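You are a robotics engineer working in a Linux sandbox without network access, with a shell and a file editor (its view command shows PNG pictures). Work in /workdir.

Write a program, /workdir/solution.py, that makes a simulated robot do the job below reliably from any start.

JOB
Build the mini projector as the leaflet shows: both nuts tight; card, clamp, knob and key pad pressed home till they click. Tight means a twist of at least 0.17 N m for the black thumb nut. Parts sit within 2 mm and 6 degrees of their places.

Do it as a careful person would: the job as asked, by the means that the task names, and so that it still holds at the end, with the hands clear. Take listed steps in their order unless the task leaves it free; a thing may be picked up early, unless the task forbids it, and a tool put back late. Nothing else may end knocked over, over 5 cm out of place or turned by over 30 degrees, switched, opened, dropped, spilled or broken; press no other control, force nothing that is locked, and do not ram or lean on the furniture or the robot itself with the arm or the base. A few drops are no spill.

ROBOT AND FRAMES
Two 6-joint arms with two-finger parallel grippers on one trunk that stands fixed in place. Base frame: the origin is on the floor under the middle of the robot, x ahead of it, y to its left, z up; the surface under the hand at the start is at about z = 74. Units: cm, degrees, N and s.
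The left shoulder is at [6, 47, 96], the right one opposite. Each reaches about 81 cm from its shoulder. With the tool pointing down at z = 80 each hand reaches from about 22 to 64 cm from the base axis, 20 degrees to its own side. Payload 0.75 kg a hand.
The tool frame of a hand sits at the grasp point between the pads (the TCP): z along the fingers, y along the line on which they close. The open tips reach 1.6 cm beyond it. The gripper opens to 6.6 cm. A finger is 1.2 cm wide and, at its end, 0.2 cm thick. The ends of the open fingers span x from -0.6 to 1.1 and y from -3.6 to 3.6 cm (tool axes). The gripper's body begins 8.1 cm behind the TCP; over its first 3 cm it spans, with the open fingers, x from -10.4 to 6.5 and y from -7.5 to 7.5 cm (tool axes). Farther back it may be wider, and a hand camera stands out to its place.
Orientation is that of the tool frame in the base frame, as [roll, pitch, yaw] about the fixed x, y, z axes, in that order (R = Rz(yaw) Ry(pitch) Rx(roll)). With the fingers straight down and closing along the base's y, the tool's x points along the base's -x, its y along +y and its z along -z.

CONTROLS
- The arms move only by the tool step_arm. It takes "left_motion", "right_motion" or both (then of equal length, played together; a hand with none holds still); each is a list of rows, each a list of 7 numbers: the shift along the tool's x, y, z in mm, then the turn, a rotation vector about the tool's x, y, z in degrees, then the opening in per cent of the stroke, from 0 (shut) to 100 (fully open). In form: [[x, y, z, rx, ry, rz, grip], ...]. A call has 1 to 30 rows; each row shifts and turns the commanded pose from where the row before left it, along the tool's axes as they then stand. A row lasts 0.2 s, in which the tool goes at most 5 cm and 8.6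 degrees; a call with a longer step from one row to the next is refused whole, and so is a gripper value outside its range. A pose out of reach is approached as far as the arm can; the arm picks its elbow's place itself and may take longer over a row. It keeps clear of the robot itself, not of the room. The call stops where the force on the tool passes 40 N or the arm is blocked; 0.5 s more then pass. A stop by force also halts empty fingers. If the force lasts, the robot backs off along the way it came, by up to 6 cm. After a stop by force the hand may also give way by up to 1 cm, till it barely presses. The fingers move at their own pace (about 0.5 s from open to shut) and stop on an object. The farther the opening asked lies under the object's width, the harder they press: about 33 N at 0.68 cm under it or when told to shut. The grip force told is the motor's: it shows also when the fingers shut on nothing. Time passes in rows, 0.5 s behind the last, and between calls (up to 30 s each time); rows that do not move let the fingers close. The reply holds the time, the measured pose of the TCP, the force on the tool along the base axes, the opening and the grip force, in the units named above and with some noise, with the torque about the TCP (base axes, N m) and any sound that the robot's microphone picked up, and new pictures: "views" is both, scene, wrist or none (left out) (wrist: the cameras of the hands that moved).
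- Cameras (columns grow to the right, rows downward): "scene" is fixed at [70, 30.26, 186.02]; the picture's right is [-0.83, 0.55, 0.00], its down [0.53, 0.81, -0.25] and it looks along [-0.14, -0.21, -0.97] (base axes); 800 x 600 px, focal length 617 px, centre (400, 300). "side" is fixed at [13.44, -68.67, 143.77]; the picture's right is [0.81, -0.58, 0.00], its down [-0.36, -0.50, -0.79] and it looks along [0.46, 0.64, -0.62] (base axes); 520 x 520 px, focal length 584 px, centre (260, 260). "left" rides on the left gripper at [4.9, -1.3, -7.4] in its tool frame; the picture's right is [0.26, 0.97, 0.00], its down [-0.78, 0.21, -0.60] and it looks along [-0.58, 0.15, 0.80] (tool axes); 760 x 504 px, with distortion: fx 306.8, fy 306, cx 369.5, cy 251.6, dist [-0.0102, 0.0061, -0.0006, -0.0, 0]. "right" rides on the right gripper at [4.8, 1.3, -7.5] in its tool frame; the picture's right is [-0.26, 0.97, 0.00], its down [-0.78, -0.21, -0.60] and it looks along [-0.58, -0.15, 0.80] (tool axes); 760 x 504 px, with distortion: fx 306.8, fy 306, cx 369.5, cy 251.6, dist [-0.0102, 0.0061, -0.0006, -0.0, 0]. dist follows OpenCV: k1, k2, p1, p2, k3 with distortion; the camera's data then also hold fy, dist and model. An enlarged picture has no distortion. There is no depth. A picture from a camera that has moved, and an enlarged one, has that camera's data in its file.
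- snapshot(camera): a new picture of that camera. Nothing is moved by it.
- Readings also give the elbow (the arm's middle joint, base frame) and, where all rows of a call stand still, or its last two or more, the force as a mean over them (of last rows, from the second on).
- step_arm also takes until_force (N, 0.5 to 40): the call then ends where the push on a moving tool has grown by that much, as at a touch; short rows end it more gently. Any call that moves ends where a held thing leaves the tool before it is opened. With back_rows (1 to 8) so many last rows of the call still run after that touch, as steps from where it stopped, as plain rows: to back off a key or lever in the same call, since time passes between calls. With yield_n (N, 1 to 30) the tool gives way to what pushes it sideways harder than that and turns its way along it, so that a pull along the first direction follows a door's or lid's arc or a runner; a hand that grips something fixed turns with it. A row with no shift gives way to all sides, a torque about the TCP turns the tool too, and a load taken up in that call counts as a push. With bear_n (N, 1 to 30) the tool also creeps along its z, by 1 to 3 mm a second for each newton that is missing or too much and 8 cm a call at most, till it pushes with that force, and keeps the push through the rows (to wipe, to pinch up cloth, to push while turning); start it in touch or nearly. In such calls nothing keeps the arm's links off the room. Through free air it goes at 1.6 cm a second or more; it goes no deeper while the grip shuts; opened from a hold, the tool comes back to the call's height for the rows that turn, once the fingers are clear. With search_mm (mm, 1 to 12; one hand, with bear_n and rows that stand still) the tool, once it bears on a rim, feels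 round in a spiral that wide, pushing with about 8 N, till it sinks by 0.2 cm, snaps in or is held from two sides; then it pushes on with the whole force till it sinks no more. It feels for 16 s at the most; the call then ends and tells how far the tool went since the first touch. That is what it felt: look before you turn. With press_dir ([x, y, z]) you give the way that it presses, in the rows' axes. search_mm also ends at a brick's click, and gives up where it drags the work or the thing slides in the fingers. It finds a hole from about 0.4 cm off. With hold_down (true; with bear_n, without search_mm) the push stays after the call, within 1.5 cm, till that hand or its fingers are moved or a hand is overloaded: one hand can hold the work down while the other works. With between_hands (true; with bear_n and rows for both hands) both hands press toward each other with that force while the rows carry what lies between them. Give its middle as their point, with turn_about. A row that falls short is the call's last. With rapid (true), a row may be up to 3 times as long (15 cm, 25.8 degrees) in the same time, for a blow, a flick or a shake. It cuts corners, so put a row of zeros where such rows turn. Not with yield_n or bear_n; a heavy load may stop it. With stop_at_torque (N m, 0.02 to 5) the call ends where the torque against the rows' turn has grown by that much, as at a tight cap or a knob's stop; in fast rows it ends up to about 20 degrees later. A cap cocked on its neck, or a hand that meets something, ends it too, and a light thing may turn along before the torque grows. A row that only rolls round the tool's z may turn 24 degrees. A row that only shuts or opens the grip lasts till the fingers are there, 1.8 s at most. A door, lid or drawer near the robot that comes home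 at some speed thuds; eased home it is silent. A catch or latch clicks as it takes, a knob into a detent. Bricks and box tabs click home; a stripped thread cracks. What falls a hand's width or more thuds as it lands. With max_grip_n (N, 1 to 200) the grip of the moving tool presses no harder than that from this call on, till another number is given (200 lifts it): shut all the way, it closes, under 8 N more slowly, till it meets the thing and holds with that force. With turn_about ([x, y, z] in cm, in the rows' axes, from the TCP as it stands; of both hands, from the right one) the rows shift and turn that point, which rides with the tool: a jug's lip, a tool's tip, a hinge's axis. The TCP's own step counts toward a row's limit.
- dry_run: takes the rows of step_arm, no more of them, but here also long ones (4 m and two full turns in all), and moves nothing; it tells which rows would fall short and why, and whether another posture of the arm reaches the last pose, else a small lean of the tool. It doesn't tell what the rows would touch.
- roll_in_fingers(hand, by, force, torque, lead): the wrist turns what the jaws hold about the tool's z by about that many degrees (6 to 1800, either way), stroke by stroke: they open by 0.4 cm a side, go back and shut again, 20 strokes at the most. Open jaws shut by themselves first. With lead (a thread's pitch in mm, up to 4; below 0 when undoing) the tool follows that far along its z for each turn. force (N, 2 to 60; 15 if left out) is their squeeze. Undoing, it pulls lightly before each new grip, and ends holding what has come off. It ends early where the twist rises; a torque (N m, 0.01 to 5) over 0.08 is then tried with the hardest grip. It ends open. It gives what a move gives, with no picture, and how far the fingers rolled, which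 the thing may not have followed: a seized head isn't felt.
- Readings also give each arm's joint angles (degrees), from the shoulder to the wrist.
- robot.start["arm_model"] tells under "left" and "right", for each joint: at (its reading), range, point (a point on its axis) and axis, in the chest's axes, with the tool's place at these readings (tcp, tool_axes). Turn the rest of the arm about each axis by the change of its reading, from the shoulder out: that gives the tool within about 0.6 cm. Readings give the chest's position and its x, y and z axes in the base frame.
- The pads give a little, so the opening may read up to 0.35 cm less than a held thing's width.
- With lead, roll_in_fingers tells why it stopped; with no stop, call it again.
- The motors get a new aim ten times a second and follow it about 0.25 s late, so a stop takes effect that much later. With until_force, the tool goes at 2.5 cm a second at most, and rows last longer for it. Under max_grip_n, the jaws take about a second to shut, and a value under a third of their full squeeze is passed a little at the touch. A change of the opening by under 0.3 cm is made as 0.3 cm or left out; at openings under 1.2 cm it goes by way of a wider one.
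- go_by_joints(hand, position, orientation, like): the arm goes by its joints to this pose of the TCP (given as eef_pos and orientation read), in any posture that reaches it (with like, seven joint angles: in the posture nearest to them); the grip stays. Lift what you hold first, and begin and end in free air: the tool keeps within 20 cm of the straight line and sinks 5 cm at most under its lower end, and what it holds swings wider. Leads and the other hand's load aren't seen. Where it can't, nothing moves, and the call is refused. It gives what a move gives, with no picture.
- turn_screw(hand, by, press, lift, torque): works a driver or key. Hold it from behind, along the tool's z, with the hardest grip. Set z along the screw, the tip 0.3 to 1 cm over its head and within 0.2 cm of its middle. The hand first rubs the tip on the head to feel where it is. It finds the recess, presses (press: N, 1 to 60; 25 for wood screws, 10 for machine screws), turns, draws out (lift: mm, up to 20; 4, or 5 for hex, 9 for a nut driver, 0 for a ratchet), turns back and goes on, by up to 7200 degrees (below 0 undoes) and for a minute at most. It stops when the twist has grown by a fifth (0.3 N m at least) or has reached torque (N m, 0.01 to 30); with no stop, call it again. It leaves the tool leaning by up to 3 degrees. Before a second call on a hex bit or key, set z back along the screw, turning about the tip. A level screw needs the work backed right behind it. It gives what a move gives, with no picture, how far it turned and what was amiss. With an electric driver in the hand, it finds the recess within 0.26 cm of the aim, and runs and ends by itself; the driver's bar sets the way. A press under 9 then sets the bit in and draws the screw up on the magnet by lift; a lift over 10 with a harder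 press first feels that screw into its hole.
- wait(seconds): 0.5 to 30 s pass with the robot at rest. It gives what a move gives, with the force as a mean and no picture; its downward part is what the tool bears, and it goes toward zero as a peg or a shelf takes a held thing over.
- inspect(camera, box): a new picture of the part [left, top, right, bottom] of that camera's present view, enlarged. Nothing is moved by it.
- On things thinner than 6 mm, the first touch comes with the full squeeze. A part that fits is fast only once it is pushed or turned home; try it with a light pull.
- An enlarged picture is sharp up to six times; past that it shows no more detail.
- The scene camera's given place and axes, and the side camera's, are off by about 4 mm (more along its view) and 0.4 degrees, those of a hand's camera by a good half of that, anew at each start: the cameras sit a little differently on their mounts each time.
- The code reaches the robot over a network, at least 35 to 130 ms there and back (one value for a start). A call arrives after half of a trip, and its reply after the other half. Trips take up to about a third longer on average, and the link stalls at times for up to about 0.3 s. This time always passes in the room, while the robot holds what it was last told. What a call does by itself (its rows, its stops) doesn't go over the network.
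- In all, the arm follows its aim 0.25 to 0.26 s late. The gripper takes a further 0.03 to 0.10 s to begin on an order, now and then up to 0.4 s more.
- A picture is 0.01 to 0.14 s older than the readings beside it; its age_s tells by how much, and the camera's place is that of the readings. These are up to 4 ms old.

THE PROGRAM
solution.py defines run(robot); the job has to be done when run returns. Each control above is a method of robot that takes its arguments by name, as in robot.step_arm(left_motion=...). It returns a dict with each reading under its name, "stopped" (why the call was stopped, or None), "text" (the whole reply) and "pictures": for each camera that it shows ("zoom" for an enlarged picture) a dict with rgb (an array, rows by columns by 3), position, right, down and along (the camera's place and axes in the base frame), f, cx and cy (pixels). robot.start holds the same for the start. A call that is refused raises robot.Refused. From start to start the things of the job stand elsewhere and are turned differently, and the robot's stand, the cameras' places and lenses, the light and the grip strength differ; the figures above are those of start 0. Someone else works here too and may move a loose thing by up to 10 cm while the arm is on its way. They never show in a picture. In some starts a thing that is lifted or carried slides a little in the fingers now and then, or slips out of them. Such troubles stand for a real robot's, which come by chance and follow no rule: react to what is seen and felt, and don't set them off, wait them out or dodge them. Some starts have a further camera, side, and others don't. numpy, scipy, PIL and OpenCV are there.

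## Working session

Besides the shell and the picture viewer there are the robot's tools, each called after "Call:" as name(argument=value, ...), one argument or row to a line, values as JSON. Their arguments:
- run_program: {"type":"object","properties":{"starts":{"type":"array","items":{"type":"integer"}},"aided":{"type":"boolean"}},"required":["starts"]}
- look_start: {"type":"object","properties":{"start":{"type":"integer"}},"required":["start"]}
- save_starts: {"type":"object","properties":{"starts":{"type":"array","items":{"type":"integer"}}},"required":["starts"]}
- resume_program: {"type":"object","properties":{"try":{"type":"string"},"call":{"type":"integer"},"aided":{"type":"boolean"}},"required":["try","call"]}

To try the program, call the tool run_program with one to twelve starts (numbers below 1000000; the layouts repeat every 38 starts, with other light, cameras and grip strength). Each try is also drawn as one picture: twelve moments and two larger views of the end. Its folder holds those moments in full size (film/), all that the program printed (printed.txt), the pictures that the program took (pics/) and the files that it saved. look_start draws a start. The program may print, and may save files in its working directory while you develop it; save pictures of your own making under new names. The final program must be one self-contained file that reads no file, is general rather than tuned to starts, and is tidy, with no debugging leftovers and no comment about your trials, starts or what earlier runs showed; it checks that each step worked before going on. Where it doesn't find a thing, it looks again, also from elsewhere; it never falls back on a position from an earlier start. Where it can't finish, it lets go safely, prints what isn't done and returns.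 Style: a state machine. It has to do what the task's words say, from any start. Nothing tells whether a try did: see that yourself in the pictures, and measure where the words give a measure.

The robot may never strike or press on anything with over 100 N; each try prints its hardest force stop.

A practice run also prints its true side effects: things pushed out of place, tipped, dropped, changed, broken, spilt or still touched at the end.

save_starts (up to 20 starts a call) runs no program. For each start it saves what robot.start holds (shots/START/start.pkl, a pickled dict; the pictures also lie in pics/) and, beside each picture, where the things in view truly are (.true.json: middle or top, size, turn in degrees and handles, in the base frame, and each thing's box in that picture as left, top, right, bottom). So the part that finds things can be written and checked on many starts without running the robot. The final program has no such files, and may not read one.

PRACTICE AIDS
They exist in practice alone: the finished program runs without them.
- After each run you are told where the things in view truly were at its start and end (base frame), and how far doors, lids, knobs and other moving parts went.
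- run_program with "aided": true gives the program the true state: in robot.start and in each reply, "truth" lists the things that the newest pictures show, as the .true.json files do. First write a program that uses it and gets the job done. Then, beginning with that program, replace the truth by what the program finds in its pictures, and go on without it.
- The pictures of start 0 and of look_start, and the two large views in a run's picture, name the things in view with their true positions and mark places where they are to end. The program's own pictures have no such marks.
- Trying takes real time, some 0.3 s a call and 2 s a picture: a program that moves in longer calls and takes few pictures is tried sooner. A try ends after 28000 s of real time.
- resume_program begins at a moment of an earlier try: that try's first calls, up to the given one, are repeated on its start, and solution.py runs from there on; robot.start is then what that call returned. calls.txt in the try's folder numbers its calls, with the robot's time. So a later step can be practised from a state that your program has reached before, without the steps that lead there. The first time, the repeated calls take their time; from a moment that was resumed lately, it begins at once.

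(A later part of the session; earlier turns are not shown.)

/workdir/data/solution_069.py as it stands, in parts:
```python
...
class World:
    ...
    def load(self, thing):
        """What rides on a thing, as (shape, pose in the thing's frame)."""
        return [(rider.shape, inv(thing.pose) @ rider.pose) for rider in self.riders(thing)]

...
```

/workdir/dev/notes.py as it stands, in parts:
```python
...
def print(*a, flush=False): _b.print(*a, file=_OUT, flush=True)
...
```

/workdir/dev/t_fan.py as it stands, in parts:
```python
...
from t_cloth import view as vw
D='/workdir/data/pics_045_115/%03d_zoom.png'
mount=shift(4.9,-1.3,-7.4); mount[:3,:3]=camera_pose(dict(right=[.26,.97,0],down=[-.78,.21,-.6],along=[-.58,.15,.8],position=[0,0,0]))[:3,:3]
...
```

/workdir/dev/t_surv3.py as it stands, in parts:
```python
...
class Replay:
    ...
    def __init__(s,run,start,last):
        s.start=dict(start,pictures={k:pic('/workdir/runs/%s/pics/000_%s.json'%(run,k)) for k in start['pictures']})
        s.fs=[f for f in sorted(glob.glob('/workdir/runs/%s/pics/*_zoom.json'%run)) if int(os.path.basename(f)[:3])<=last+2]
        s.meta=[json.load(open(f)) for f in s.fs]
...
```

View /tmp/s.png

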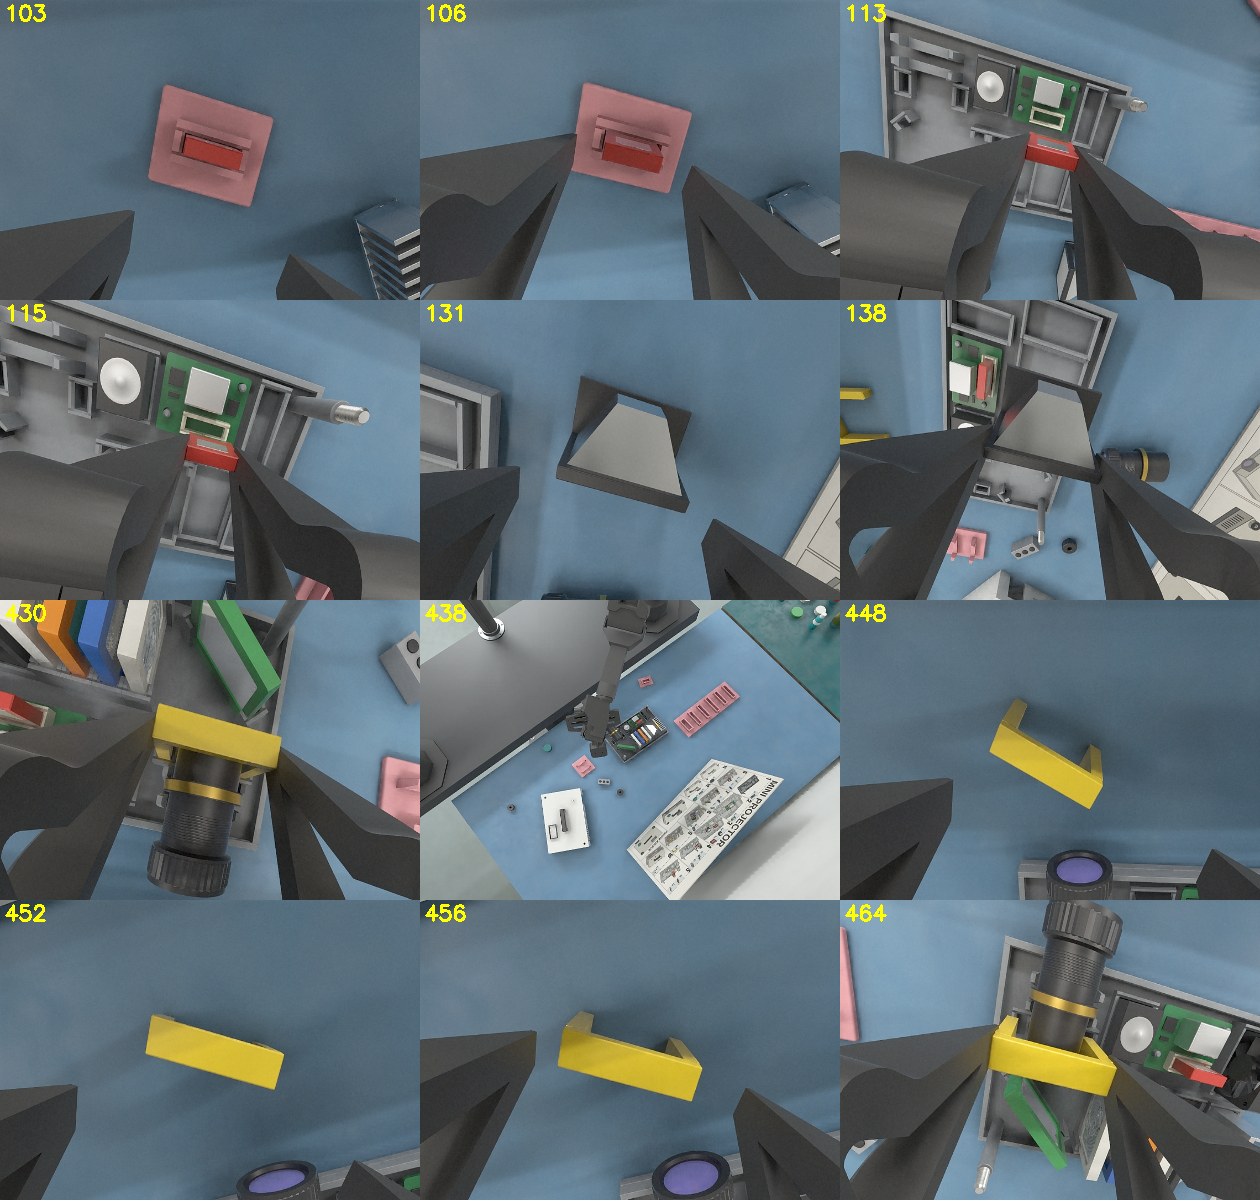

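```bash
cd /workdir; cd runs/069_start151; python - <<'E'
import cv2,numpy as np,glob,json
t={int(l.split()[0]):float(l.split()[1]) for l in open('calls.txt') if l.split()[0].isdigit()}
have=sorted(int(f.split('/')[1].split('_')[0]) for f in glob.glob('pics/*_zoom.png'))
out=[]
for n in have:
    j=json.load(open('pics/%03d_zoom.json'%n))
    out.append('%d@%d%s'%(n,t.get(n,0),'S' if j['position'][2]>150 else 'D' if j['position'][2]>135 else ''))
print(' '.join(out[:330])); print(j)
E
ls film
```

```text
4@7S 5@8S 6@8S 7@9S 8@10S 9@11S 10@13S 12@15S 13@16S 14@17S 15@18S 16@19S 18@21S 19@22S 20@23S 21@24S 22@25S 23@26S 25@27S 26@28S 27@35S 28@38S 29@38S 30@42S 35@51 38@75 40@83 43@89 46@93 53@100 56@105 58@108 61@111 62@112S 63@114S 65@121 72@129 73@132S 82@144 83@151S 85@153 98@177S 99@178S 100@179S 101@181S 105@189 106@192S 108@193 114@202 118@205 119@206S 127@223 128@223S 131@225 137@234 140@244 145@245 149@246 152@265 154@273 155@274S 157@287 169@335S 170@338S 171@344S 172@345S 173@345S 174@345S 175@348S 176@349S 177@350S 180@356 182@365 185@375 187@389 191@427 195@430 196@431S 198@431 206@443 207@444S 214@478 217@486 219@493 222@506 226@514 229@515 230@515 231@515 232@516 233@522 235@523 240@523S 241@524S 242@524S 243@526S 244@529S 245@531S 246@540S 247@540S 248@547S 249@547S 251@551S 252@552S 253@553S 254@557S 256@564S 258@571 260@581 261@581 266@612S 267@612S 268@613S 269@613S 270@613S 271@614S 272@614S 274@616 275@623 276@625 277@625 278@625 279@625 280@626 281@626 282@626 283@627 284@627 285@627 287@633 290@655 291@657 292@659 296@676 298@680 300@681 303@682 306@684 310@691 311@692 312@692 313@692 314@692 315@693 320@707S 321@710S 322@720S 323@722S 324@724S 325@727S 326@737S 327@739S 328@747S 329@749S 330@749S 331@758S 332@758S 334@764S 335@765S 336@766S 337@770S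 339@778 341@787 342@787 343@799 344@799 345@814 346@817 347@818 348@830 353@833S 354@835S 355@836S 356@837S 357@838S 358@840S 359@844S 360@844S 361@844S 362@846S 363@847S 364@848S 365@850S 366@853S 367@854S 368@854S 369@861S 370@861S 372@868S 373@878S 376@895 378@906 379@906 380@906 385@917 387@919 389@921 391@930 395@934 397@936 398@938S 400@942 408@978 409@982S 416@997 419@1002 421@1007 423@1009 426@1012 428@1017 429@1017S 433@1031 434@1042S 436@1054 443@1071 444@1072S 451@1084 453@1084 455@1086 458@1095 461@1096 463@1096 464@1096S 466@1097 472@1104 473@1104S 481@1124 483@1125 485@1125 487@1126 490@1134 492@1135 493@1136S 495@1136 502@1150 503@1153 504@1162 505@1164 506@1166 507@1170 512@1189S 513@1189S 514@1192S 515@1192S 516@1192S 517@1194S 518@1195S 519@1201S 520@1202S 522@1203 523@1203 524@1203 525@1203 526@1204 527@1204 528@1204 529@1204 531@1215 533@1222 534@1222 535@1225 536@1226 537@1226 538@1227 539@1228 540@1235 546@1237S 547@1237S 548@1238S 549@1242S 550@1242S 551@1242S 552@1243S 553@1244S 554@1252S 555@1256S 556@1256S 557@1257S 558@1261S 559@1267S 560@1267S 561@1267S 562@1267S 565@1273 567@1279 568@1287 569@1287 570@1295 576@1325S 577@1338S 578@1338S 579@1338S 580@1340S 581@1340S 582@1342S 583@1343S 584@1344S 587@1350 589@1352 590@1353 591@1354 592@1356 597@1368S 598@1379S 599@1379S 600@1380S 601@1382S 602@1382S 603@1384S 605@1386 606@1389 607@1394 608@1394 611@1397 612@1398 616@1407 617@1408 618@1410 619@1410 620@1411 621@1412 623@1415 625@1421 627@1424 629@1425 632@1428 635@1431 636@1433S 638@1437 644@1449
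{'position': [30.89, 13.84, 86.15], 'right': [0.8533, -0.5089, -0.1134], 'down': [-0.1109, -0.3898, 0.9142], 'along': [-0.5095, -0.7675, -0.3891], 'f': 396.4, 'cx': 374.7, 'cy': 308.4, 'age_s': 0.017}
00_0s.png
01_52s.png
02_117s.png
03_192s.png
04_327s.png
05_514s.png
06_862s.png
07_1072s.png
08_1338s.png
09_1648s.png
10_2029s.png
11_2489s.png
```

View /workdir/runs/069_start151/film.png

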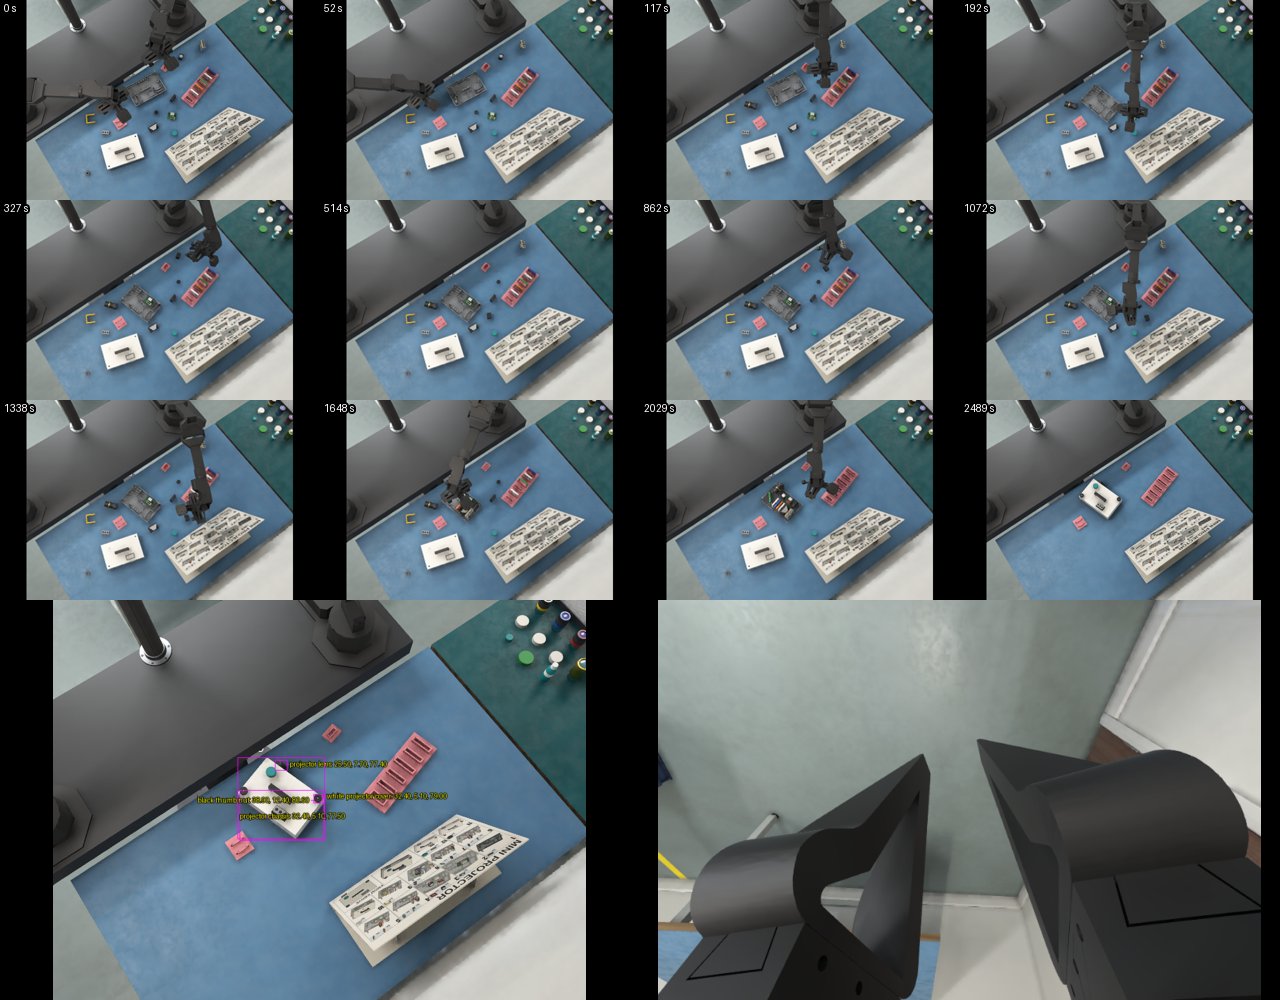

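```bash
cd /workdir; cat > dev/picsheet.py <<'E'
# picsheet.py RUN_startN n,n,n... [cols] : the program's own pictures -> /tmp/s.png
import sys,cv2,numpy as np
d='/workdir/runs/%s/pics/'%sys.argv[1]; cols=int(sys.argv[3]) if len(sys.argv)>3 else 4; W=1320//cols; H=W*2//3
def tile(n):
    im=cv2.imread(d+'%03d_zoom.png'%n); im=(255*(im/255.)**.7).astype(np.uint8); t=cv2.resize(im,(W,H),interpolation=cv2.INTER_AREA); cv2.putText(t,str(n),(4,18),0,.6,(0,255,255),2); return t
T=[tile(int(n)) for n in sys.argv[2].split(',')]
while len(T)%cols: T.append(T[0]*0)
cv2.imwrite('/tmp/s.png',np.vstack([np.hstack(T[i:i+cols]) for i in range(0,len(T),cols)]))
E
python dev/picsheet.py 069_start151 154,157,180,182,185,187,191,195,198,206,214,217,219,222,226,229,258,260,274,287,290,296,339,341
```

```text
(no output)
```

View /tmp/s.png

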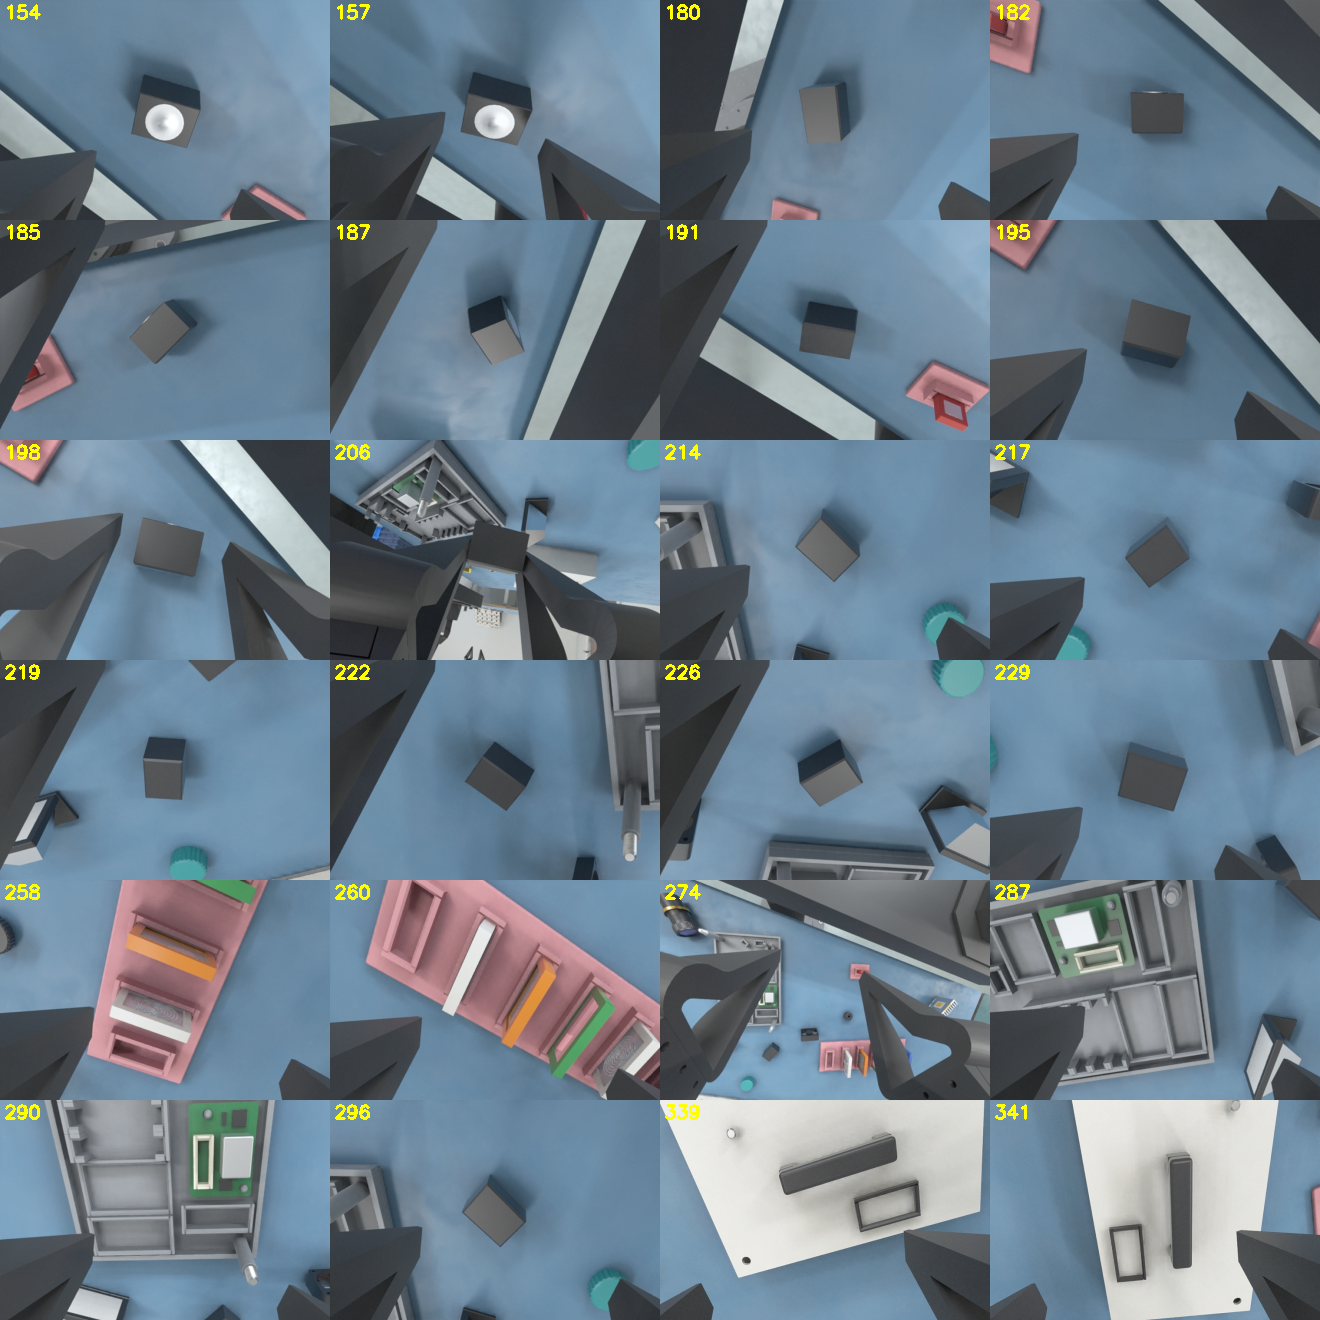

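```bash
cd /workdir; python dev/picsheet.py 069_start151 376,378,385,387,389,391,395,397,400,408,416,419,421,423,426,428,433,436,443,451,453,455,458,461,463,466,472,481,483,485,487,490,492,495,502 5; sed -n '/^def speaker/,/^def /p' src/30_parts.py; sed -n '/# -- finding parts that have fallen/,/^class SeatCheck/p' src/60_sight.py
```

```text
def speaker():
    return [box(1.1, 1.5, (0, 2.11), DARK), disc(0.965, (2.11, 2.2), (195, 195, 190), sides=24)]


def tile(half_x, half_y, height, radius, colour):
    # -- finding parts that have fallen

    def glimpse(self, view, thing):
        """A frozen view and what it shows besides this thing, once the other things in it have been measured."""
        for other in self.things:
            if other.found and not other.parent and other is not thing and other.name != "leaflet":
                if view.inside(view.project(apply(other.pose, other.shape.wire))).mean() > (0.25 if other.kind.large else 0.9):
                    self.measure(view, other, NARROW)
        return view.frozen(), self.occluders(view, thing)

    def put(self, thing, found):
        """Notes that a fallen part lies as this fit has it: flat on the table, or else on what props it up."""
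        pose = max((found.pose @ guise for guise in thing.kind.guises), key=lambda T: T[2, 2])
        if gap(thing.kind.levelled(pose), pose)[1] < 8 and apply(pose, thing.shape.vertices)[:, 2].min() < TABLE + 0.35:
            self.lay(thing, pose)
            thing.fade(0.0, spread(0.2, 0.05, 1, 3))
        else:
            props = [(clearance(thing.shape, pose, [(t.shape, t.pose)] + [(s, t.pose @ T) for s, T in self.load(t)]), k)
                     for k, t in enumerate(self.things) if t.found and not t.parent and t is not thing and (t.kind.large or t.kind.sites)]
            room, k = min(props, default=(1.0, 0))
            thing.attach(self.things[k] if room < 0.6 else None, pose, spread(0.15, 0.15, 3, 3))
        thing.found, thing.least = True, max(0.14, 0.7 * found.merit)

    def rummage(self, eye, thing):
        """Looks for a fallen part where it last was, at every odd patch on the cloth, and on the holders and large things."""
        whole, best = self.view(eye), (0.13, None)
        places = [(whole.on_plane(uv, TABLE + 1), radius + 2) for uv, radius in self.blobs(whole, 0.8) if radius < 6 + thing.shape.radius]
        places += [(t.centre, t.shape.radius + 1) for t in self.things if t.found and t.name != "leaflet" and (t.kind.large or t.kind.sites)]
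        places.sort(key=lambda entry: np.linalg.norm(entry[0] - thing.centre) - entry[1])
        for place, reach in [(np.r_[thing.centre[:2], TABLE + 2], 7)] + places[:12]:
            if best[0] < 0.3 and whole.inside(whole.project(place)) and apply(inv(whole.pose), place)[2] > 10:
                view, others = self.glimpse(self.view(eye, place, reach + thing.shape.radius), thing)
                rated = [pair for pair in suspects(view, thing.kind, others, place, reach) if self.credible(view, thing, pair[1].pose)]
                note("rivals", thing, view, rated)
                best = max([best] + rated, key=lambda pair: pair[0])
        if best[1]:
            self.put(thing, best[1])
        elif eye == "scene":
            thing.phantoms = []

    def reconsider(self, looks, thing, rivals):
        """Rates in all looks the ways in which a part may lie, as (rating, fit): the earlier rivals and those that
        the last look suggests. The best is believed."""
        view, others = looks[-1]
        rivals = rivals[:5] + suspects(view, thing.kind, others, thing.centre, 4.5)[:4]
        rivals = distinct(thing.kind, [cross_check(looks, thing.shape, found) for _, found in rivals])
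        rivals = [pair for pair in rivals if pair[0] > 0.13 and self.credible(view, thing, pair[1].pose)]
        note("rivals", thing, view, rivals)
        if rivals:
            self.put(thing, rivals[0][1])
        return rivals


class SeatCheck:
```

View /tmp/s.png

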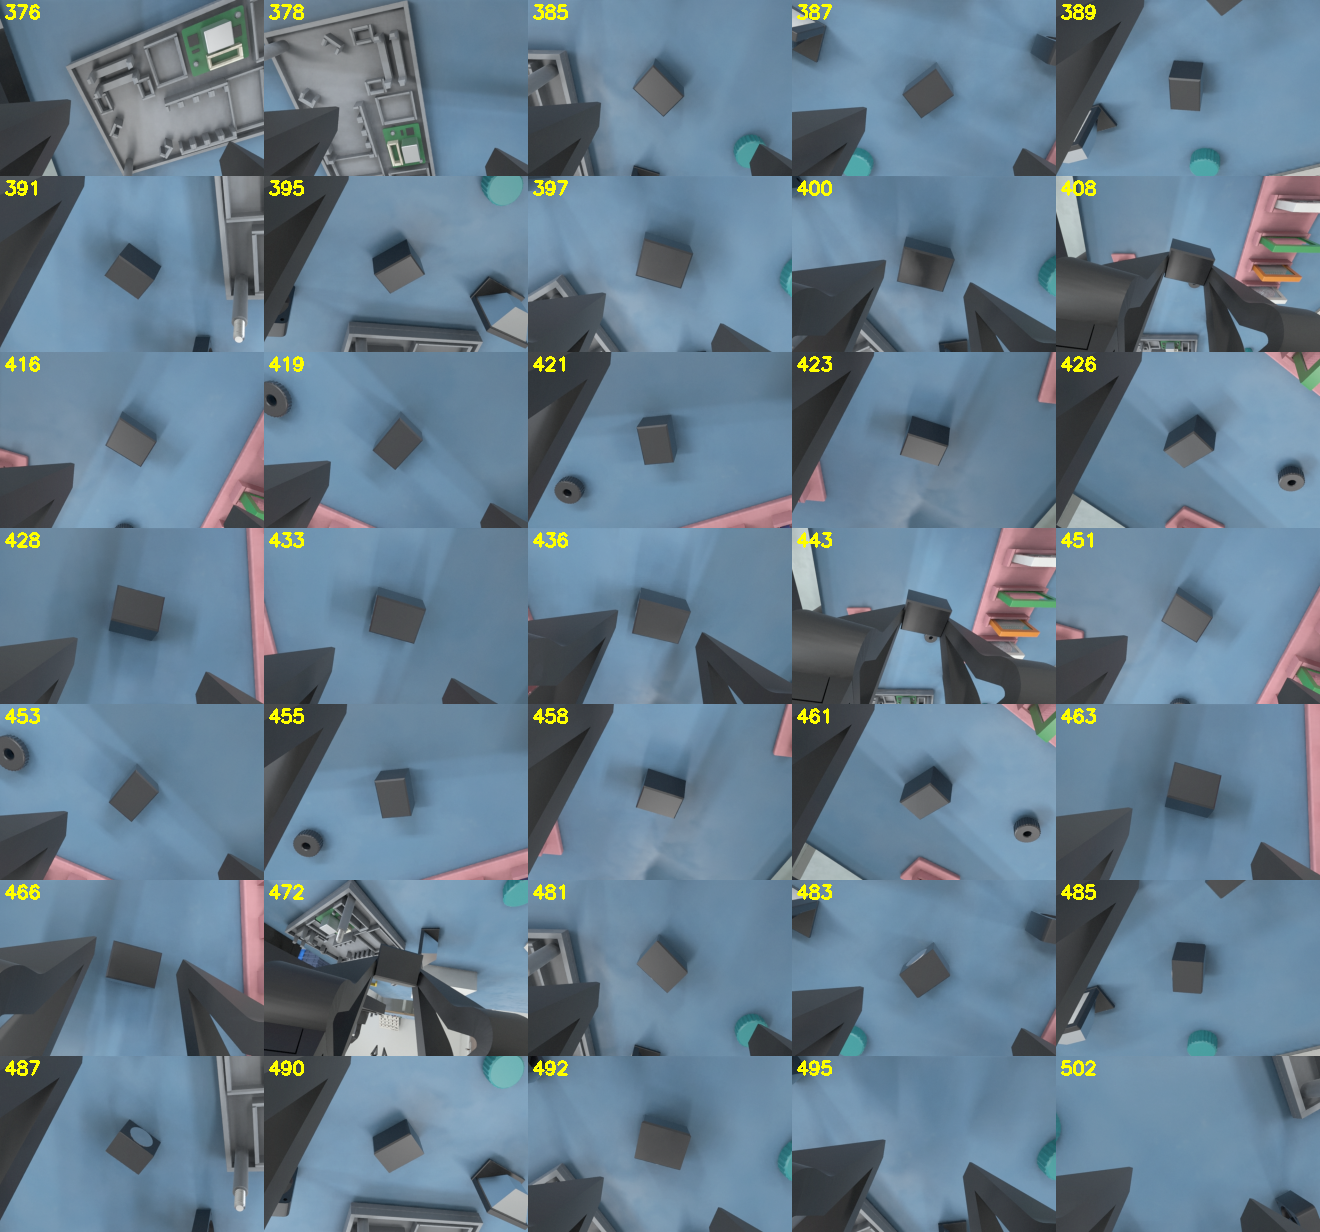

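```bash
cd /workdir; cat src/40_vision.py | sed -n '/^class Outline/,$p'; sed -n '/^def suspects/,$p' src/46_hunt.py; grep -n "^def \|^class " src/45_match.py src/46_hunt.py
```

```text
class Outline:
    """The edges of a posed shape that a view should show, with the colour step expected across each.
    Where the hue changes, lightness is trusted less."""

    def __init__(self, view, shape, pose, others, limit, side=1.3, only=None):
        T = inv(view.pose) @ pose
        facing = ((inv(T)[:3, 3] - shape.samples)[:, None] * shape.normals).sum(2) > 0
        local = apply(T, shape.samples)
        uv = view.pixels(local)
        wanted = np.where(shape.smooth, facing[:, 0] != facing[:, 1], facing.any(1))
        if only is not None:
            wanted &= only(shape.samples)
        index = np.flatnonzero(wanted & (local[:, 2] > 1) & view.inside(uv, 3))
        index = index[thin(len(index), 3 * limit)]
        local, uv = local[index], uv[index]
        run = view.pixels(local + 0.01 * shape.tangents[index] @ T[:3, :3].T) - uv
        normal = unit(run[:, ::-1] * [1, -1])
        owner, face, _, colour = cast(view, [(shape, pose)] + others, np.vstack([uv - side * normal, uv + side * normal]))
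        solid = np.digitize(face, shape.face_start).reshape(2, -1)
        own = (owner == 0).reshape(2, -1) & (solid == np.digitize(shape.links[index, 2], shape.face_start))
        tones = tone(colour).reshape(2, -1, 3)
        trust = np.ones((len(uv), 3), np.float32)
        trust[:, 0] = 1 / np.hypot(1, np.linalg.norm((tones[1] - tones[0])[:, 1:], axis=1) / 0.25)
        step = (tones[1] - tones[0]) * trust
        strength = np.linalg.norm(step, axis=1)
        lengthwise = np.linalg.norm(run, axis=1) * local[:, 2] / view.f > 0.002
        keep = np.flatnonzero(own.any(0) & (strength > 0.1) & lengthwise)
        keep = keep[thin(len(keep), limit)]
        self.view, self.index, self.uv, self.normal = view, index[keep], uv[keep], normal[keep]
        self.step, self.strength = unit(step[keep]).astype(np.float32), strength[keep]
        self.trust, self.weight = trust[keep, None], np.clip(self.strength / 0.4, 0.3, 1.5)
        self.scale = view.f / local[keep, 2]
        axes = view.pose[:3, :3].T
        slide = (axes[None, :2] - (local[keep, :2] / local[keep, 2:])[:, :, None] * axes[2]) * self.scale[:, None, None]
        lever = (shape.samples[self.index] - shape.centre) @ pose[:3, :3].T
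        self.motion = np.concatenate([slide, np.cross(lever[:, None], slide)], 2)

    def response(self, uv, blur):
        """How well the picture shows each edge at its places uv (edges x places x 2), from 0 to 1."""
        reach = self.normal[:, None] * (0.5 + blur)
        seen = (self.view.lookup(uv + reach, blur) - self.view.lookup(uv - reach, blur)) * self.trust
        agree = np.maximum(np.einsum("nkc,nc->nk", seen, self.step), 0)
        agree *= agree ** 2 / (np.einsum("nkc,nkc->nk", seen, seen) + 1e-6)
        return agree ** 2 / (agree ** 2 + (0.03 + 0.2 * self.strength[:, None]) ** 2), agree


def thin(count, limit):
    return np.arange(count) if count <= limit else np.sort(np.random.default_rng(0).choice(count, limit, False))


def nudged(shape, pose, delta):
    """The pose shifted, and turned about the shape's centre, in the frame's own axes."""
    centre = apply(pose, shape.centre)
    return shift(*centre) @ from_twist(delta) @ shift(*-centre) @ pose


def offset(shape, start, pose):
    centre = apply(start, shape.centre)
    return to_twist(shift(*-centre) @ pose @ inv(start) @ shift(*centre))


def spread(move, rise, tilt, spin):
    """Covariance of a pose from its deviations: level and upright in cm, tilt and spin in degrees."""
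    return np.diag(np.square([move, move, rise, tilt * DEG, tilt * DEG, spin * DEG]))


def rough_poses(view, shape, pose, cov, others, count, only=None):
    """The few best alignments found by an annealed search through the prior."""
    edges = Outline(view, shape, pose, others, 160, only=only)
    if len(edges.uv) < 8:
        return []
    root = np.linalg.cholesky(cov)
    motion = (edges.motion @ root).astype(np.float32)
    cells = 20
    cell = max(1.0, 3.0 * np.sqrt((motion ** 2).sum(2)).max(1).mean() / cells)
    grid = np.stack(np.meshgrid(*[np.arange(-cells, cells + 1)] * 2), -1).reshape(-1, 2).astype(np.float32) * cell
    places = edges.uv[:, None].astype(np.float32) + grid
    width = 2 * cells + 1
    patch = (edges.response(places, max(1.0, 0.5 * cell))[0] * (edges.weight / edges.weight.sum())[:, None])
    patch = patch.reshape(-1, width).astype(np.float32)
    wide = cv2.blur(cv2.dilate(patch, np.ones((3, 3), np.uint8)), (3, 3))
    base = (np.arange(len(motion)) * width * width).astype(np.int32)
    steps_u, steps_v = motion[:, 0].T / cell, motion[:, 1].T / cell

    def rate(trials, table):
        u = np.clip(trials @ steps_u + (cells + 0.5), 0, width - 1).astype(np.int32)
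        v = np.clip(trials @ steps_v + (cells + 0.5), 0, width - 1).astype(np.int32)
        return table.ravel().take(base + v * width + u).sum(1) - 0.004 * (trials ** 2).sum(1)

    rng = np.random.default_rng(1)
    metric = np.einsum("nia,nib->ab", motion, motion) / len(motion) / cell ** 2
    trials = (rng.standard_normal((2500, 6)) * 1.25).astype(np.float32)
    trials[0] = 0
    for size, table, kept in ((None, wide, 40), (1.5, wide, 16), (0.9, patch, 8), (0.5, patch, count)):
        if size:
            jitter = np.linalg.cholesky(np.linalg.inv(metric / size ** 2 + 4 * np.eye(6)))
            copies = np.repeat(trials, 1000 // len(trials), 0)
            trials = np.vstack([trials, copies + rng.standard_normal(copies.shape) @ jitter.T]).astype(np.float32)
        scores = rate(trials, table)
        best = []
        while len(best) < kept and scores.max() > -1:
            best.append((scores.max(), trials[scores.argmax()]))
            apart = trials - best[-1][1]
            scores[((apart @ metric) * apart).sum(1) < 9] = -1
        trials = np.array([t for _, t in best])
    return [nudged(shape, pose, root @ t) for score, t in best if score > 0.72 * best[0][0]]


class Fit:
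    """A fitted pose with its covariance, the prior it began from, and a merit: about the share of edges found."""

    def __init__(self, pose, cov=None, start=None, prior=None, merit=0.0):
        self.pose, self.cov, self.start, self.prior, self.merit = pose, cov, start, prior, merit

    def moved(self, motion):
        """The same fit once the camera that it was made from is believed to stand elsewhere."""
        return Fit(motion @ self.pose, self.cov, motion @ self.start, self.prior, self.merit)


def edge_matches(edges, reach):
    """Candidate places along each edge's normal and how strongly the picture supports them."""
    pitch = max(0.5, reach / 12)
    steps = np.arange(-reach, reach + 0.01, pitch)
    level, raw = edges.response(edges.uv[:, None] + steps[None, :, None] * edges.normal[:, None], max(1.0, pitch))
    before, middle, after = raw[:, :-2], raw[:, 1:-1], raw[:, 2:]
    peak = (middle >= before) & (middle > after)
    fine = 0.5 * (before - after) / np.minimum(before - 2 * middle + after, -1e-6)
    return steps[1:-1] + pitch * np.where(peak, fine, 0), level[:, 1:-1] * peak


def refine(view, shape, pose, start, cov, others, reaches, limit=400, only=None):
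    """Robust least squares on the edges, with the prior (start, cov)."""
    prior = np.linalg.inv(cov)
    for reach in reaches:
        edges = Outline(view, shape, pose, others, limit, only=only)
        if len(edges.uv) < 8:
            return Fit(pose)
        places, support = edge_matches(edges, reach)
        rows = np.einsum("ni,nia->na", edges.normal, edges.motion)
        weight, slack = edges.weight, 0.7 + 0.008 * edges.scale
        drift, delta = offset(shape, start, pose), np.zeros(6)
        for width in np.geomspace(max(reach / 2.5, 1.0), max(reach / 8, 0.5), 7):
            sigma = np.maximum(width, slack)
            error = places - (rows @ delta)[:, None]
            odds = support * np.exp(-0.5 * (error / sigma[:, None]) ** 2)
            total = odds.sum(1)
            w = weight * total / (total + 0.15) / sigma ** 2 * min(1.0, 100 / len(rows))
            info = (rows.T * w) @ rows + prior
            pull = (odds * error).sum(1) / (total + 1e-9)
            delta = delta + np.linalg.solve(info, rows.T @ (w * pull) - prior @ (drift + delta))
        pose = nudged(shape, pose, delta)
    drift = offset(shape, start, pose)
    quality = float((weight * odds.max(1)).sum() / weight.sum())
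    return Fit(pose, np.linalg.inv(info), start, cov, quality * len(rows) / (len(rows) + 10) - 0.002 * drift @ prior @ drift)


def fit(view, shape, start, cov, others=(), riders=(), count=3, only=None):
    """Aligns a shape with the view. Others stay where they are; riders move with the shape."""
    def context(pose):
        return list(others) + [(s, pose @ T) for s, T in riders]

    rough = rough_poses(view, shape, start, cov, context(start), count, only)
    tried = [refine(view, shape, T, start, cov, context(T), (9,), 200, only) for T in rough]
    if not tried:
        return Fit(start)
    best = max(tried, key=lambda f: f.merit)
    return refine(view, shape, best.pose, start, cov, context(best.pose), (6, 3.5), only=only)
def suspects(view, kind, others, centre, reach, count=20):
    """The ways in which a part may lie within reach (cm) of a place, as (rating, fit), the best first.
    With nothing near enough to prop it up, it lies flat on the table."""
    shape, eye, found = kind.shape, view.pose[:3, 3], []
    for pose in sightings(view, kind, others, centre, reach, count):
        pose = landed(shape, pose, eye, others)
        propped = clearance(shape, pose, others, 0.5) < 0.5
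        if not propped:
            pose = landed(shape, kind.levelled(pose), eye, [])
        ray = np.r_[unit(apply(pose, shape.centre) - eye), 0, 0, 0]
        depth = (0.3 if propped else 0.03) * np.outer(ray, ray)
        tried = fit(view, shape, pose, spread(0.2, 0.2, 8 if propped else 1, 8) + depth, others, count=1)
        if tried.merit > 0.1:
            tried.cov = tried.cov + depth
            found.append((rating(view, shape, tried, others), tried))
    return distinct(kind, found)


def distinct(kind, rated):
    """The (rating, fit) pairs that do not look like a better one, the best first."""
    kept = []
    for value, found in sorted(rated, key=lambda pair: -pair[0]):
        if value > 0 and not any(kind.alike(found.pose @ guise, other.pose, 0.4) for _, other in kept for guise in kind.guises):
            kept.append((value, found))
    return kept


def cross_check(looks, shape, found):
    """A fit improved in each of several looks (view, other things) in turn, and its rating in them all."""
    ratings = []
    for view, others in looks * 2:
        tried = fit(view, shape, found.pose, 1.5 * found.cov + spread(0.1, 0.1, 1, 2), others, count=2)
        found = found if tried.cov is None else tried
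        ratings.append(rating(view, shape, found, others) if found is tried else 0.0)
    return np.mean(ratings[len(looks):]), found


def in_sight(view, others, shape, pose):
    """Whether a fair part of a shape shows past the other things."""
    return len(Outline(view, shape, pose, others, 3000).uv) > 0.35 * len(Outline(view, shape, pose, [], 3000).uv)
src/45_match.py:5:def squash(departure):
src/45_match.py:11:def silhouette(view, items, margin=0):
src/45_match.py:22:def pixel_grid(low, high):
src/45_match.py:26:class Matcher:
src/45_match.py:52:def likeness(view, shape, pose, others):
src/46_hunt.py:9:def edge_levels(tones):
src/46_hunt.py:17:def novel_edges(view, others, paints):
src/46_hunt.py:32:def aspects(kind, count=110):
src/46_hunt.py:42:def sightings(view, kind, others, centre, reach, count):
src/46_hunt.py:79:def landed(shape, pose, eye, others):
src/46_hunt.py:90:def novelty(view, shape, pose, others):
src/46_hunt.py:101:def see_through(view, shape, pose, host, others):
src/46_hunt.py:113:def rating(view, shape, found, others):
src/46_hunt.py:127:def suspects(view, kind, others, centre, reach, count=20):
src/46_hunt.py:145:def distinct(kind, rated):
src/46_hunt.py:154:def cross_check(looks, shape, found):
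src/46_hunt.py:164:def in_sight(view, others, shape, pose):
```

```bash
cd /workdir; sed -n '1,/# -- finding missing things/p' src/60_sight.py
```

```text
# ---------------------------------------------------------------- what is where

ON_TABLE = spread(3.0, 0.02, 0.1, 20)
TUMBLED = spread(3.0, 0.3, 5, 20)
IN_HOLDER = spread(0.05, 0.02, 0.8, 0.8)
SNUG, NARROW, WIDE = ((0.05, 0.5),), ((0.05, 0.5), (0.5, 6)), ((0.15, 1.5), (0.9, 12))
PLAY = spread(0.04, 0.03, 0.8, 0.8)


def model_error(ray, radius):
    """The covariance that blur and small faults of a model leave in a pose, for a thing of this size at this ray."""
    blur = 0.008 + 0.0006 * np.linalg.norm(ray)
    cov = np.diag(np.square([blur] * 3 + [0.08 * DEG + blur / radius] * 3))
    cov[:3, :3] += np.outer(ray, ray) * (blur / radius) ** 2
    cov[3:, 3:] += (np.eye(3) - np.outer(unit(ray), unit(ray))) * (1.5 * blur / radius) ** 2
    return cov


class Thing(Frame):
    def __init__(self, belief, name):
        super().__init__(belief, None, np.eye(4), np.zeros((6, 6)))
        self.become(name)
        self.found = self.seated = self.sought = self.doubtful = self.lost = False
        self.grip, self.moves, self.shunned, self.sheen, self.least = None, 0, [], 0.0, 1.0
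        self.hunts, self.phantoms = 0, []

    def become(self, name):
        self.name, self.kind, self.shape = name, KINDS[name], KINDS[name].shape

    @property
    def host(self):
        return self.parent if isinstance(self.parent, Thing) else None

    @property
    def held(self):
        return self.parent is not None and not self.host

    @property
    def known(self):
        return self.found and (not self.host or self.host.known)

    @property
    def centre(self):
        return apply(self.pose, self.shape.centre)


class World:
    """The things on the table, and the looks that find them and keep the arms' calibration."""

    def __init__(self, robot):
        self.robot, self.belief = robot, Belief()
        self.arms = {hand: Arm(robot, self.belief, hand) for hand in HANDS}
        self.cameras = {hand: arm.camera for hand, arm in self.arms.items()}
        self.cameras["scene"] = Frame(self.belief, None, camera_pose(robot.start["pictures"]["scene"]), spread(0.4, 0.8, 0.4, 0.4))
        self.cloths = {eye: View(robot.start["pictures"][eye], camera).cloth for eye, camera in self.cameras.items()}
        self.things = [Thing(self.belief, name) for name in list(KINDS) + list(PAIRS) if name != "projector"]
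        self.table, self.reserved = np.zeros((0, 2), np.float32), []
        for holder in self.things:
            for name, site in holder.kind.sites:
                thing = next(t for t in self.missing() if t.name == name)
                thing.attach(holder, site, IN_HOLDER)
                thing.found = True

    def named(self, name):
        return next(thing for thing in self.things if thing.name == name)

    def missing(self):
        return [thing for thing in self.things if not thing.found]

    def riders(self, frame):
        return [thing for thing in self.things if thing.found and thing.rides_on(frame)]

    def load(self, thing):
        """What rides on a thing, as (shape, pose in the thing's frame)."""
        return [(rider.shape, inv(thing.pose) @ rider.pose) for rider in self.riders(thing)]

    def forget(self, thing):
        thing.attach(None, thing.pose, TUMBLED)
        thing.found, thing.seated, thing.sought, thing.least = False, False, True, 1.0
        thing.lost = thing.doubtful = bool(thing.kind.pinches) and thing.name != "chassis"

    def close_up(self, chassis):
        """Once the cover is on, the chassis and all that it holds count as one thing."""
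        self.things = [thing for thing in self.things if not thing.rides_on(chassis)]
        chassis.become("projector")

    def obstacles(self, *without):
        left_out = [thing for frame in without for thing in [frame] + self.riders(frame)]
        return [(PLATFORM, np.eye(4))] + [(t.shape, t.pose) for t in self.things if t.known and t not in left_out]

    def occluders(self, view, *without):
        items = self.obstacles(*without)
        for arm in self.arms.values():
            items += arm.hand_items() + ([] if arm.camera is view.camera else arm.link_items())
        return items

    def room(self, points, *without):
        """How far places on the table (... x 2) are from every thing and from the table's edge."""
        points = np.concatenate([points, np.zeros(points.shape[:-1] + (1,))], -1)
        sides = ConvexHull(self.table).equations
        room = -(points[..., :2] @ sides[:, :2].T + sides[:, 2]).max(-1) - 1
        for shape, pose in self.obstacles(*without) + self.reserved:
            points[..., 2] = apply(pose, shape.centre)[2]
            outside = np.abs(apply(inv(pose), points) - shape.centre) - (shape.high - shape.centre)
            room = np.minimum(room, np.linalg.norm(np.maximum(outside, 0), axis=-1))
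        return room

    def view(self, eye, centre=None, radius=0.0):
        """A new picture from a camera, enlarged round a place if one is given."""
        picture, camera = self.robot.start["pictures"][eye], self.cameras[eye]
        size = np.array(picture["rgb"].shape[1::-1])
        low, span = np.zeros(2), size
        if centre is not None:
            whole = View(picture, camera)
            span = size * np.clip(2 * max(radius, 5.6) * whole.scale_at(centre) / size[1], 1 / 6, 1)
            low = np.clip(whole.project(centre) - span / 2, 0, size - span)
        corners = [int(round(v)) for v in (*low, *(low + span))]
        reply = self.robot.inspect(camera=eye, box=corners)
        for arm in self.arms.values():
            arm.heard += reply["text"]
        return View(reply["pictures"]["zoom"], camera, self.cloths[eye])

    # -- measuring known things

    def lever(self, camera, frame, shape):
        """How the error terms move a shape, about its centre, as the camera sees it."""
        return adjoint(shift(*-apply(frame.pose, shape.centre))) @ (frame.sway() - camera.sway())

    def doubt(self, camera, frame, shape):
        H = self.lever(camera, frame, shape)
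        return H @ self.belief.cov @ H.T

    def absorb(self, camera, frame, shape, found):
        """Feeds what a fit adds to its prior into the filter. A thing that has clearly moved is loosened first."""
        posterior = np.linalg.inv(found.cov)
        noise = np.linalg.inv(posterior - 0.999 * np.linalg.inv(found.prior))
        seen = offset(shape, frame.pose, found.start) + noise @ posterior @ offset(shape, found.start, found.pose)
        noise = noise + model_error(apply(frame.pose, shape.centre) - camera.pose[:3, 3], shape.radius)
        if isinstance(frame, Thing) and seen @ np.linalg.solve(self.doubt(camera, frame, shape) + noise, seen) > 30:
            frame.loosen(spread(0.5, 0.5, 5, 5) if frame.parent else spread(0.5, 0.01, 0.05, 5))
        self.belief.update(self.lever(camera, frame, shape), seen, noise)

    def pinched(self, thing, pose):
        """Whether both fingers would touch a held thing at this pose."""
        arm = self.arms[thing.parent.parent.hand]
        pads = [[(TIP_MIDDLE + x, side * arm.opening / 2, TIP - z) for x in (-0.25, 0, 0.25) for z in (0, 0.5, 1)] for side in (1, -1)]
        return all(thing.shape.distance(apply(inv(pose) @ arm.pose, pad), 1.0) < 0.3 for pad in pads)

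    def measure(self, view, thing, slacks, least=0.27, lead=1.18):
        """Fits a known thing in a view, allowing in turn for each slack (cm, degrees). A slacker fit is believed
        only if it is better by this lead. True if the thing was seen."""
        others, riders, tried, least = self.occluders(view, thing), self.load(thing), [], min(least, thing.least)
        for move, spin in slacks:
            free = spread(move, move, spin, spin) if thing.parent else spread(move, 0.05, 0.3, spin)
            if thing.held:
                pivot = adjoint(shift(*-thing.centre) @ thing.parent.pose @ shift(*PINCH))
                free = pivot @ np.diag(np.square([move, move / 3, move, spin * DEG / 3, spin * DEG, spin * DEG / 3])) @ pivot.T
            prior = 1.5 * self.doubt(view.camera, thing, thing.shape) + free
            found = fit(view, thing.shape, thing.pose, prior, others, riders)
            tried.append(Fit(thing.pose) if thing.held and not self.pinched(thing, found.pose) else found)
            if tried[-1].merit > least + 0.15:
                break
        found = max(tried, key=lambda f: f.merit / lead ** min(tried.index(f), 1.3))
        note("measure", thing, view, found)
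        if found.merit > least:
            self.absorb(view.camera, thing, thing.shape, found)
        return found.merit > least

    def turned_round(self, view, thing):
        """Whether a thing on the table fits the view better after a quarter or half turn."""
        others, prior, poses = self.occluders(view, thing), spread(0.25, 0.05, 0.5, 3), [thing.pose]
        for angle in (180,) if thing.kind.large else (90, 180, 270):
            pose = shift(*thing.centre) @ turn(2, angle) @ shift(*-thing.centre) @ thing.pose
            if not any(thing.kind.alike(pose @ guise, other, 0.1) for other in poses for guise in thing.kind.guises):
                poses.append(pose)
        fits = [fit(view, thing.shape, pose, prior, others) for pose in poses] if len(poses) > 1 else [Fit(thing.pose)]
        best = max(fits, key=lambda found: found.merit)
        note("turns", thing.name, np.array([found.merit for found in fits]))
        if best.merit > fits[0].merit + 0.03:
            self.enter(thing, view.camera, best)
        return best.merit > fits[0].merit + 0.03

    def audit(self):
        """Checks with the scene camera that no cloth shows where a thing should be. Returns the things that have moved."""
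        view, moved = self.view("scene"), []
        cloth = np.linalg.norm(view.departure[..., 1:], axis=2) < 0.12
        hidden = silhouette(view, [item for arm in self.arms.values() for item in arm.hand_items() + arm.link_items()], 3)
        for thing in self.things:
            if thing.found and not thing.parent and thing.name != "leaflet":
                body = cv2.erode(silhouette(view, [(thing.shape, thing.pose)]).astype(np.uint8), np.ones((5, 5), np.uint8)) > 0
                shown = cloth[body & ~hidden]
                if len(shown) > 0.5 * body.sum() and shown.sum() > 8 + (thing.sheen + 0.06) * len(shown):
                    note("audit", thing, shown.sum(), len(shown))
                    before = thing.pose
                    if not self.measure(self.view("scene", thing.centre, thing.shape.radius + 2), thing, WIDE):
                        self.forget(thing)
                    distance = gap(before, thing.pose)[0] if thing.found else np.inf
                    if distance < 2:
                        thing.sheen = min(shown.mean(), 0.6)
                    if distance >= 0.8:
                        moved.append(thing)
        return moved

    def measure_fingers(self, view, arm):
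        """The fingers in the hand's own picture show how its camera is mounted."""
        shape = jaws(round(arm.opening, 2))
        prior = 1.5 * self.doubt(view.camera, arm.tool, shape) + spread(0.02, 0.02, 0.1, 0.1)
        found = fit(view, shape, arm.pose, prior)
        note("fingers", arm, view, found)
        if found.merit > 0.4:
            self.absorb(view.camera, arm.tool, shape, found)

    # -- finding missing things
```

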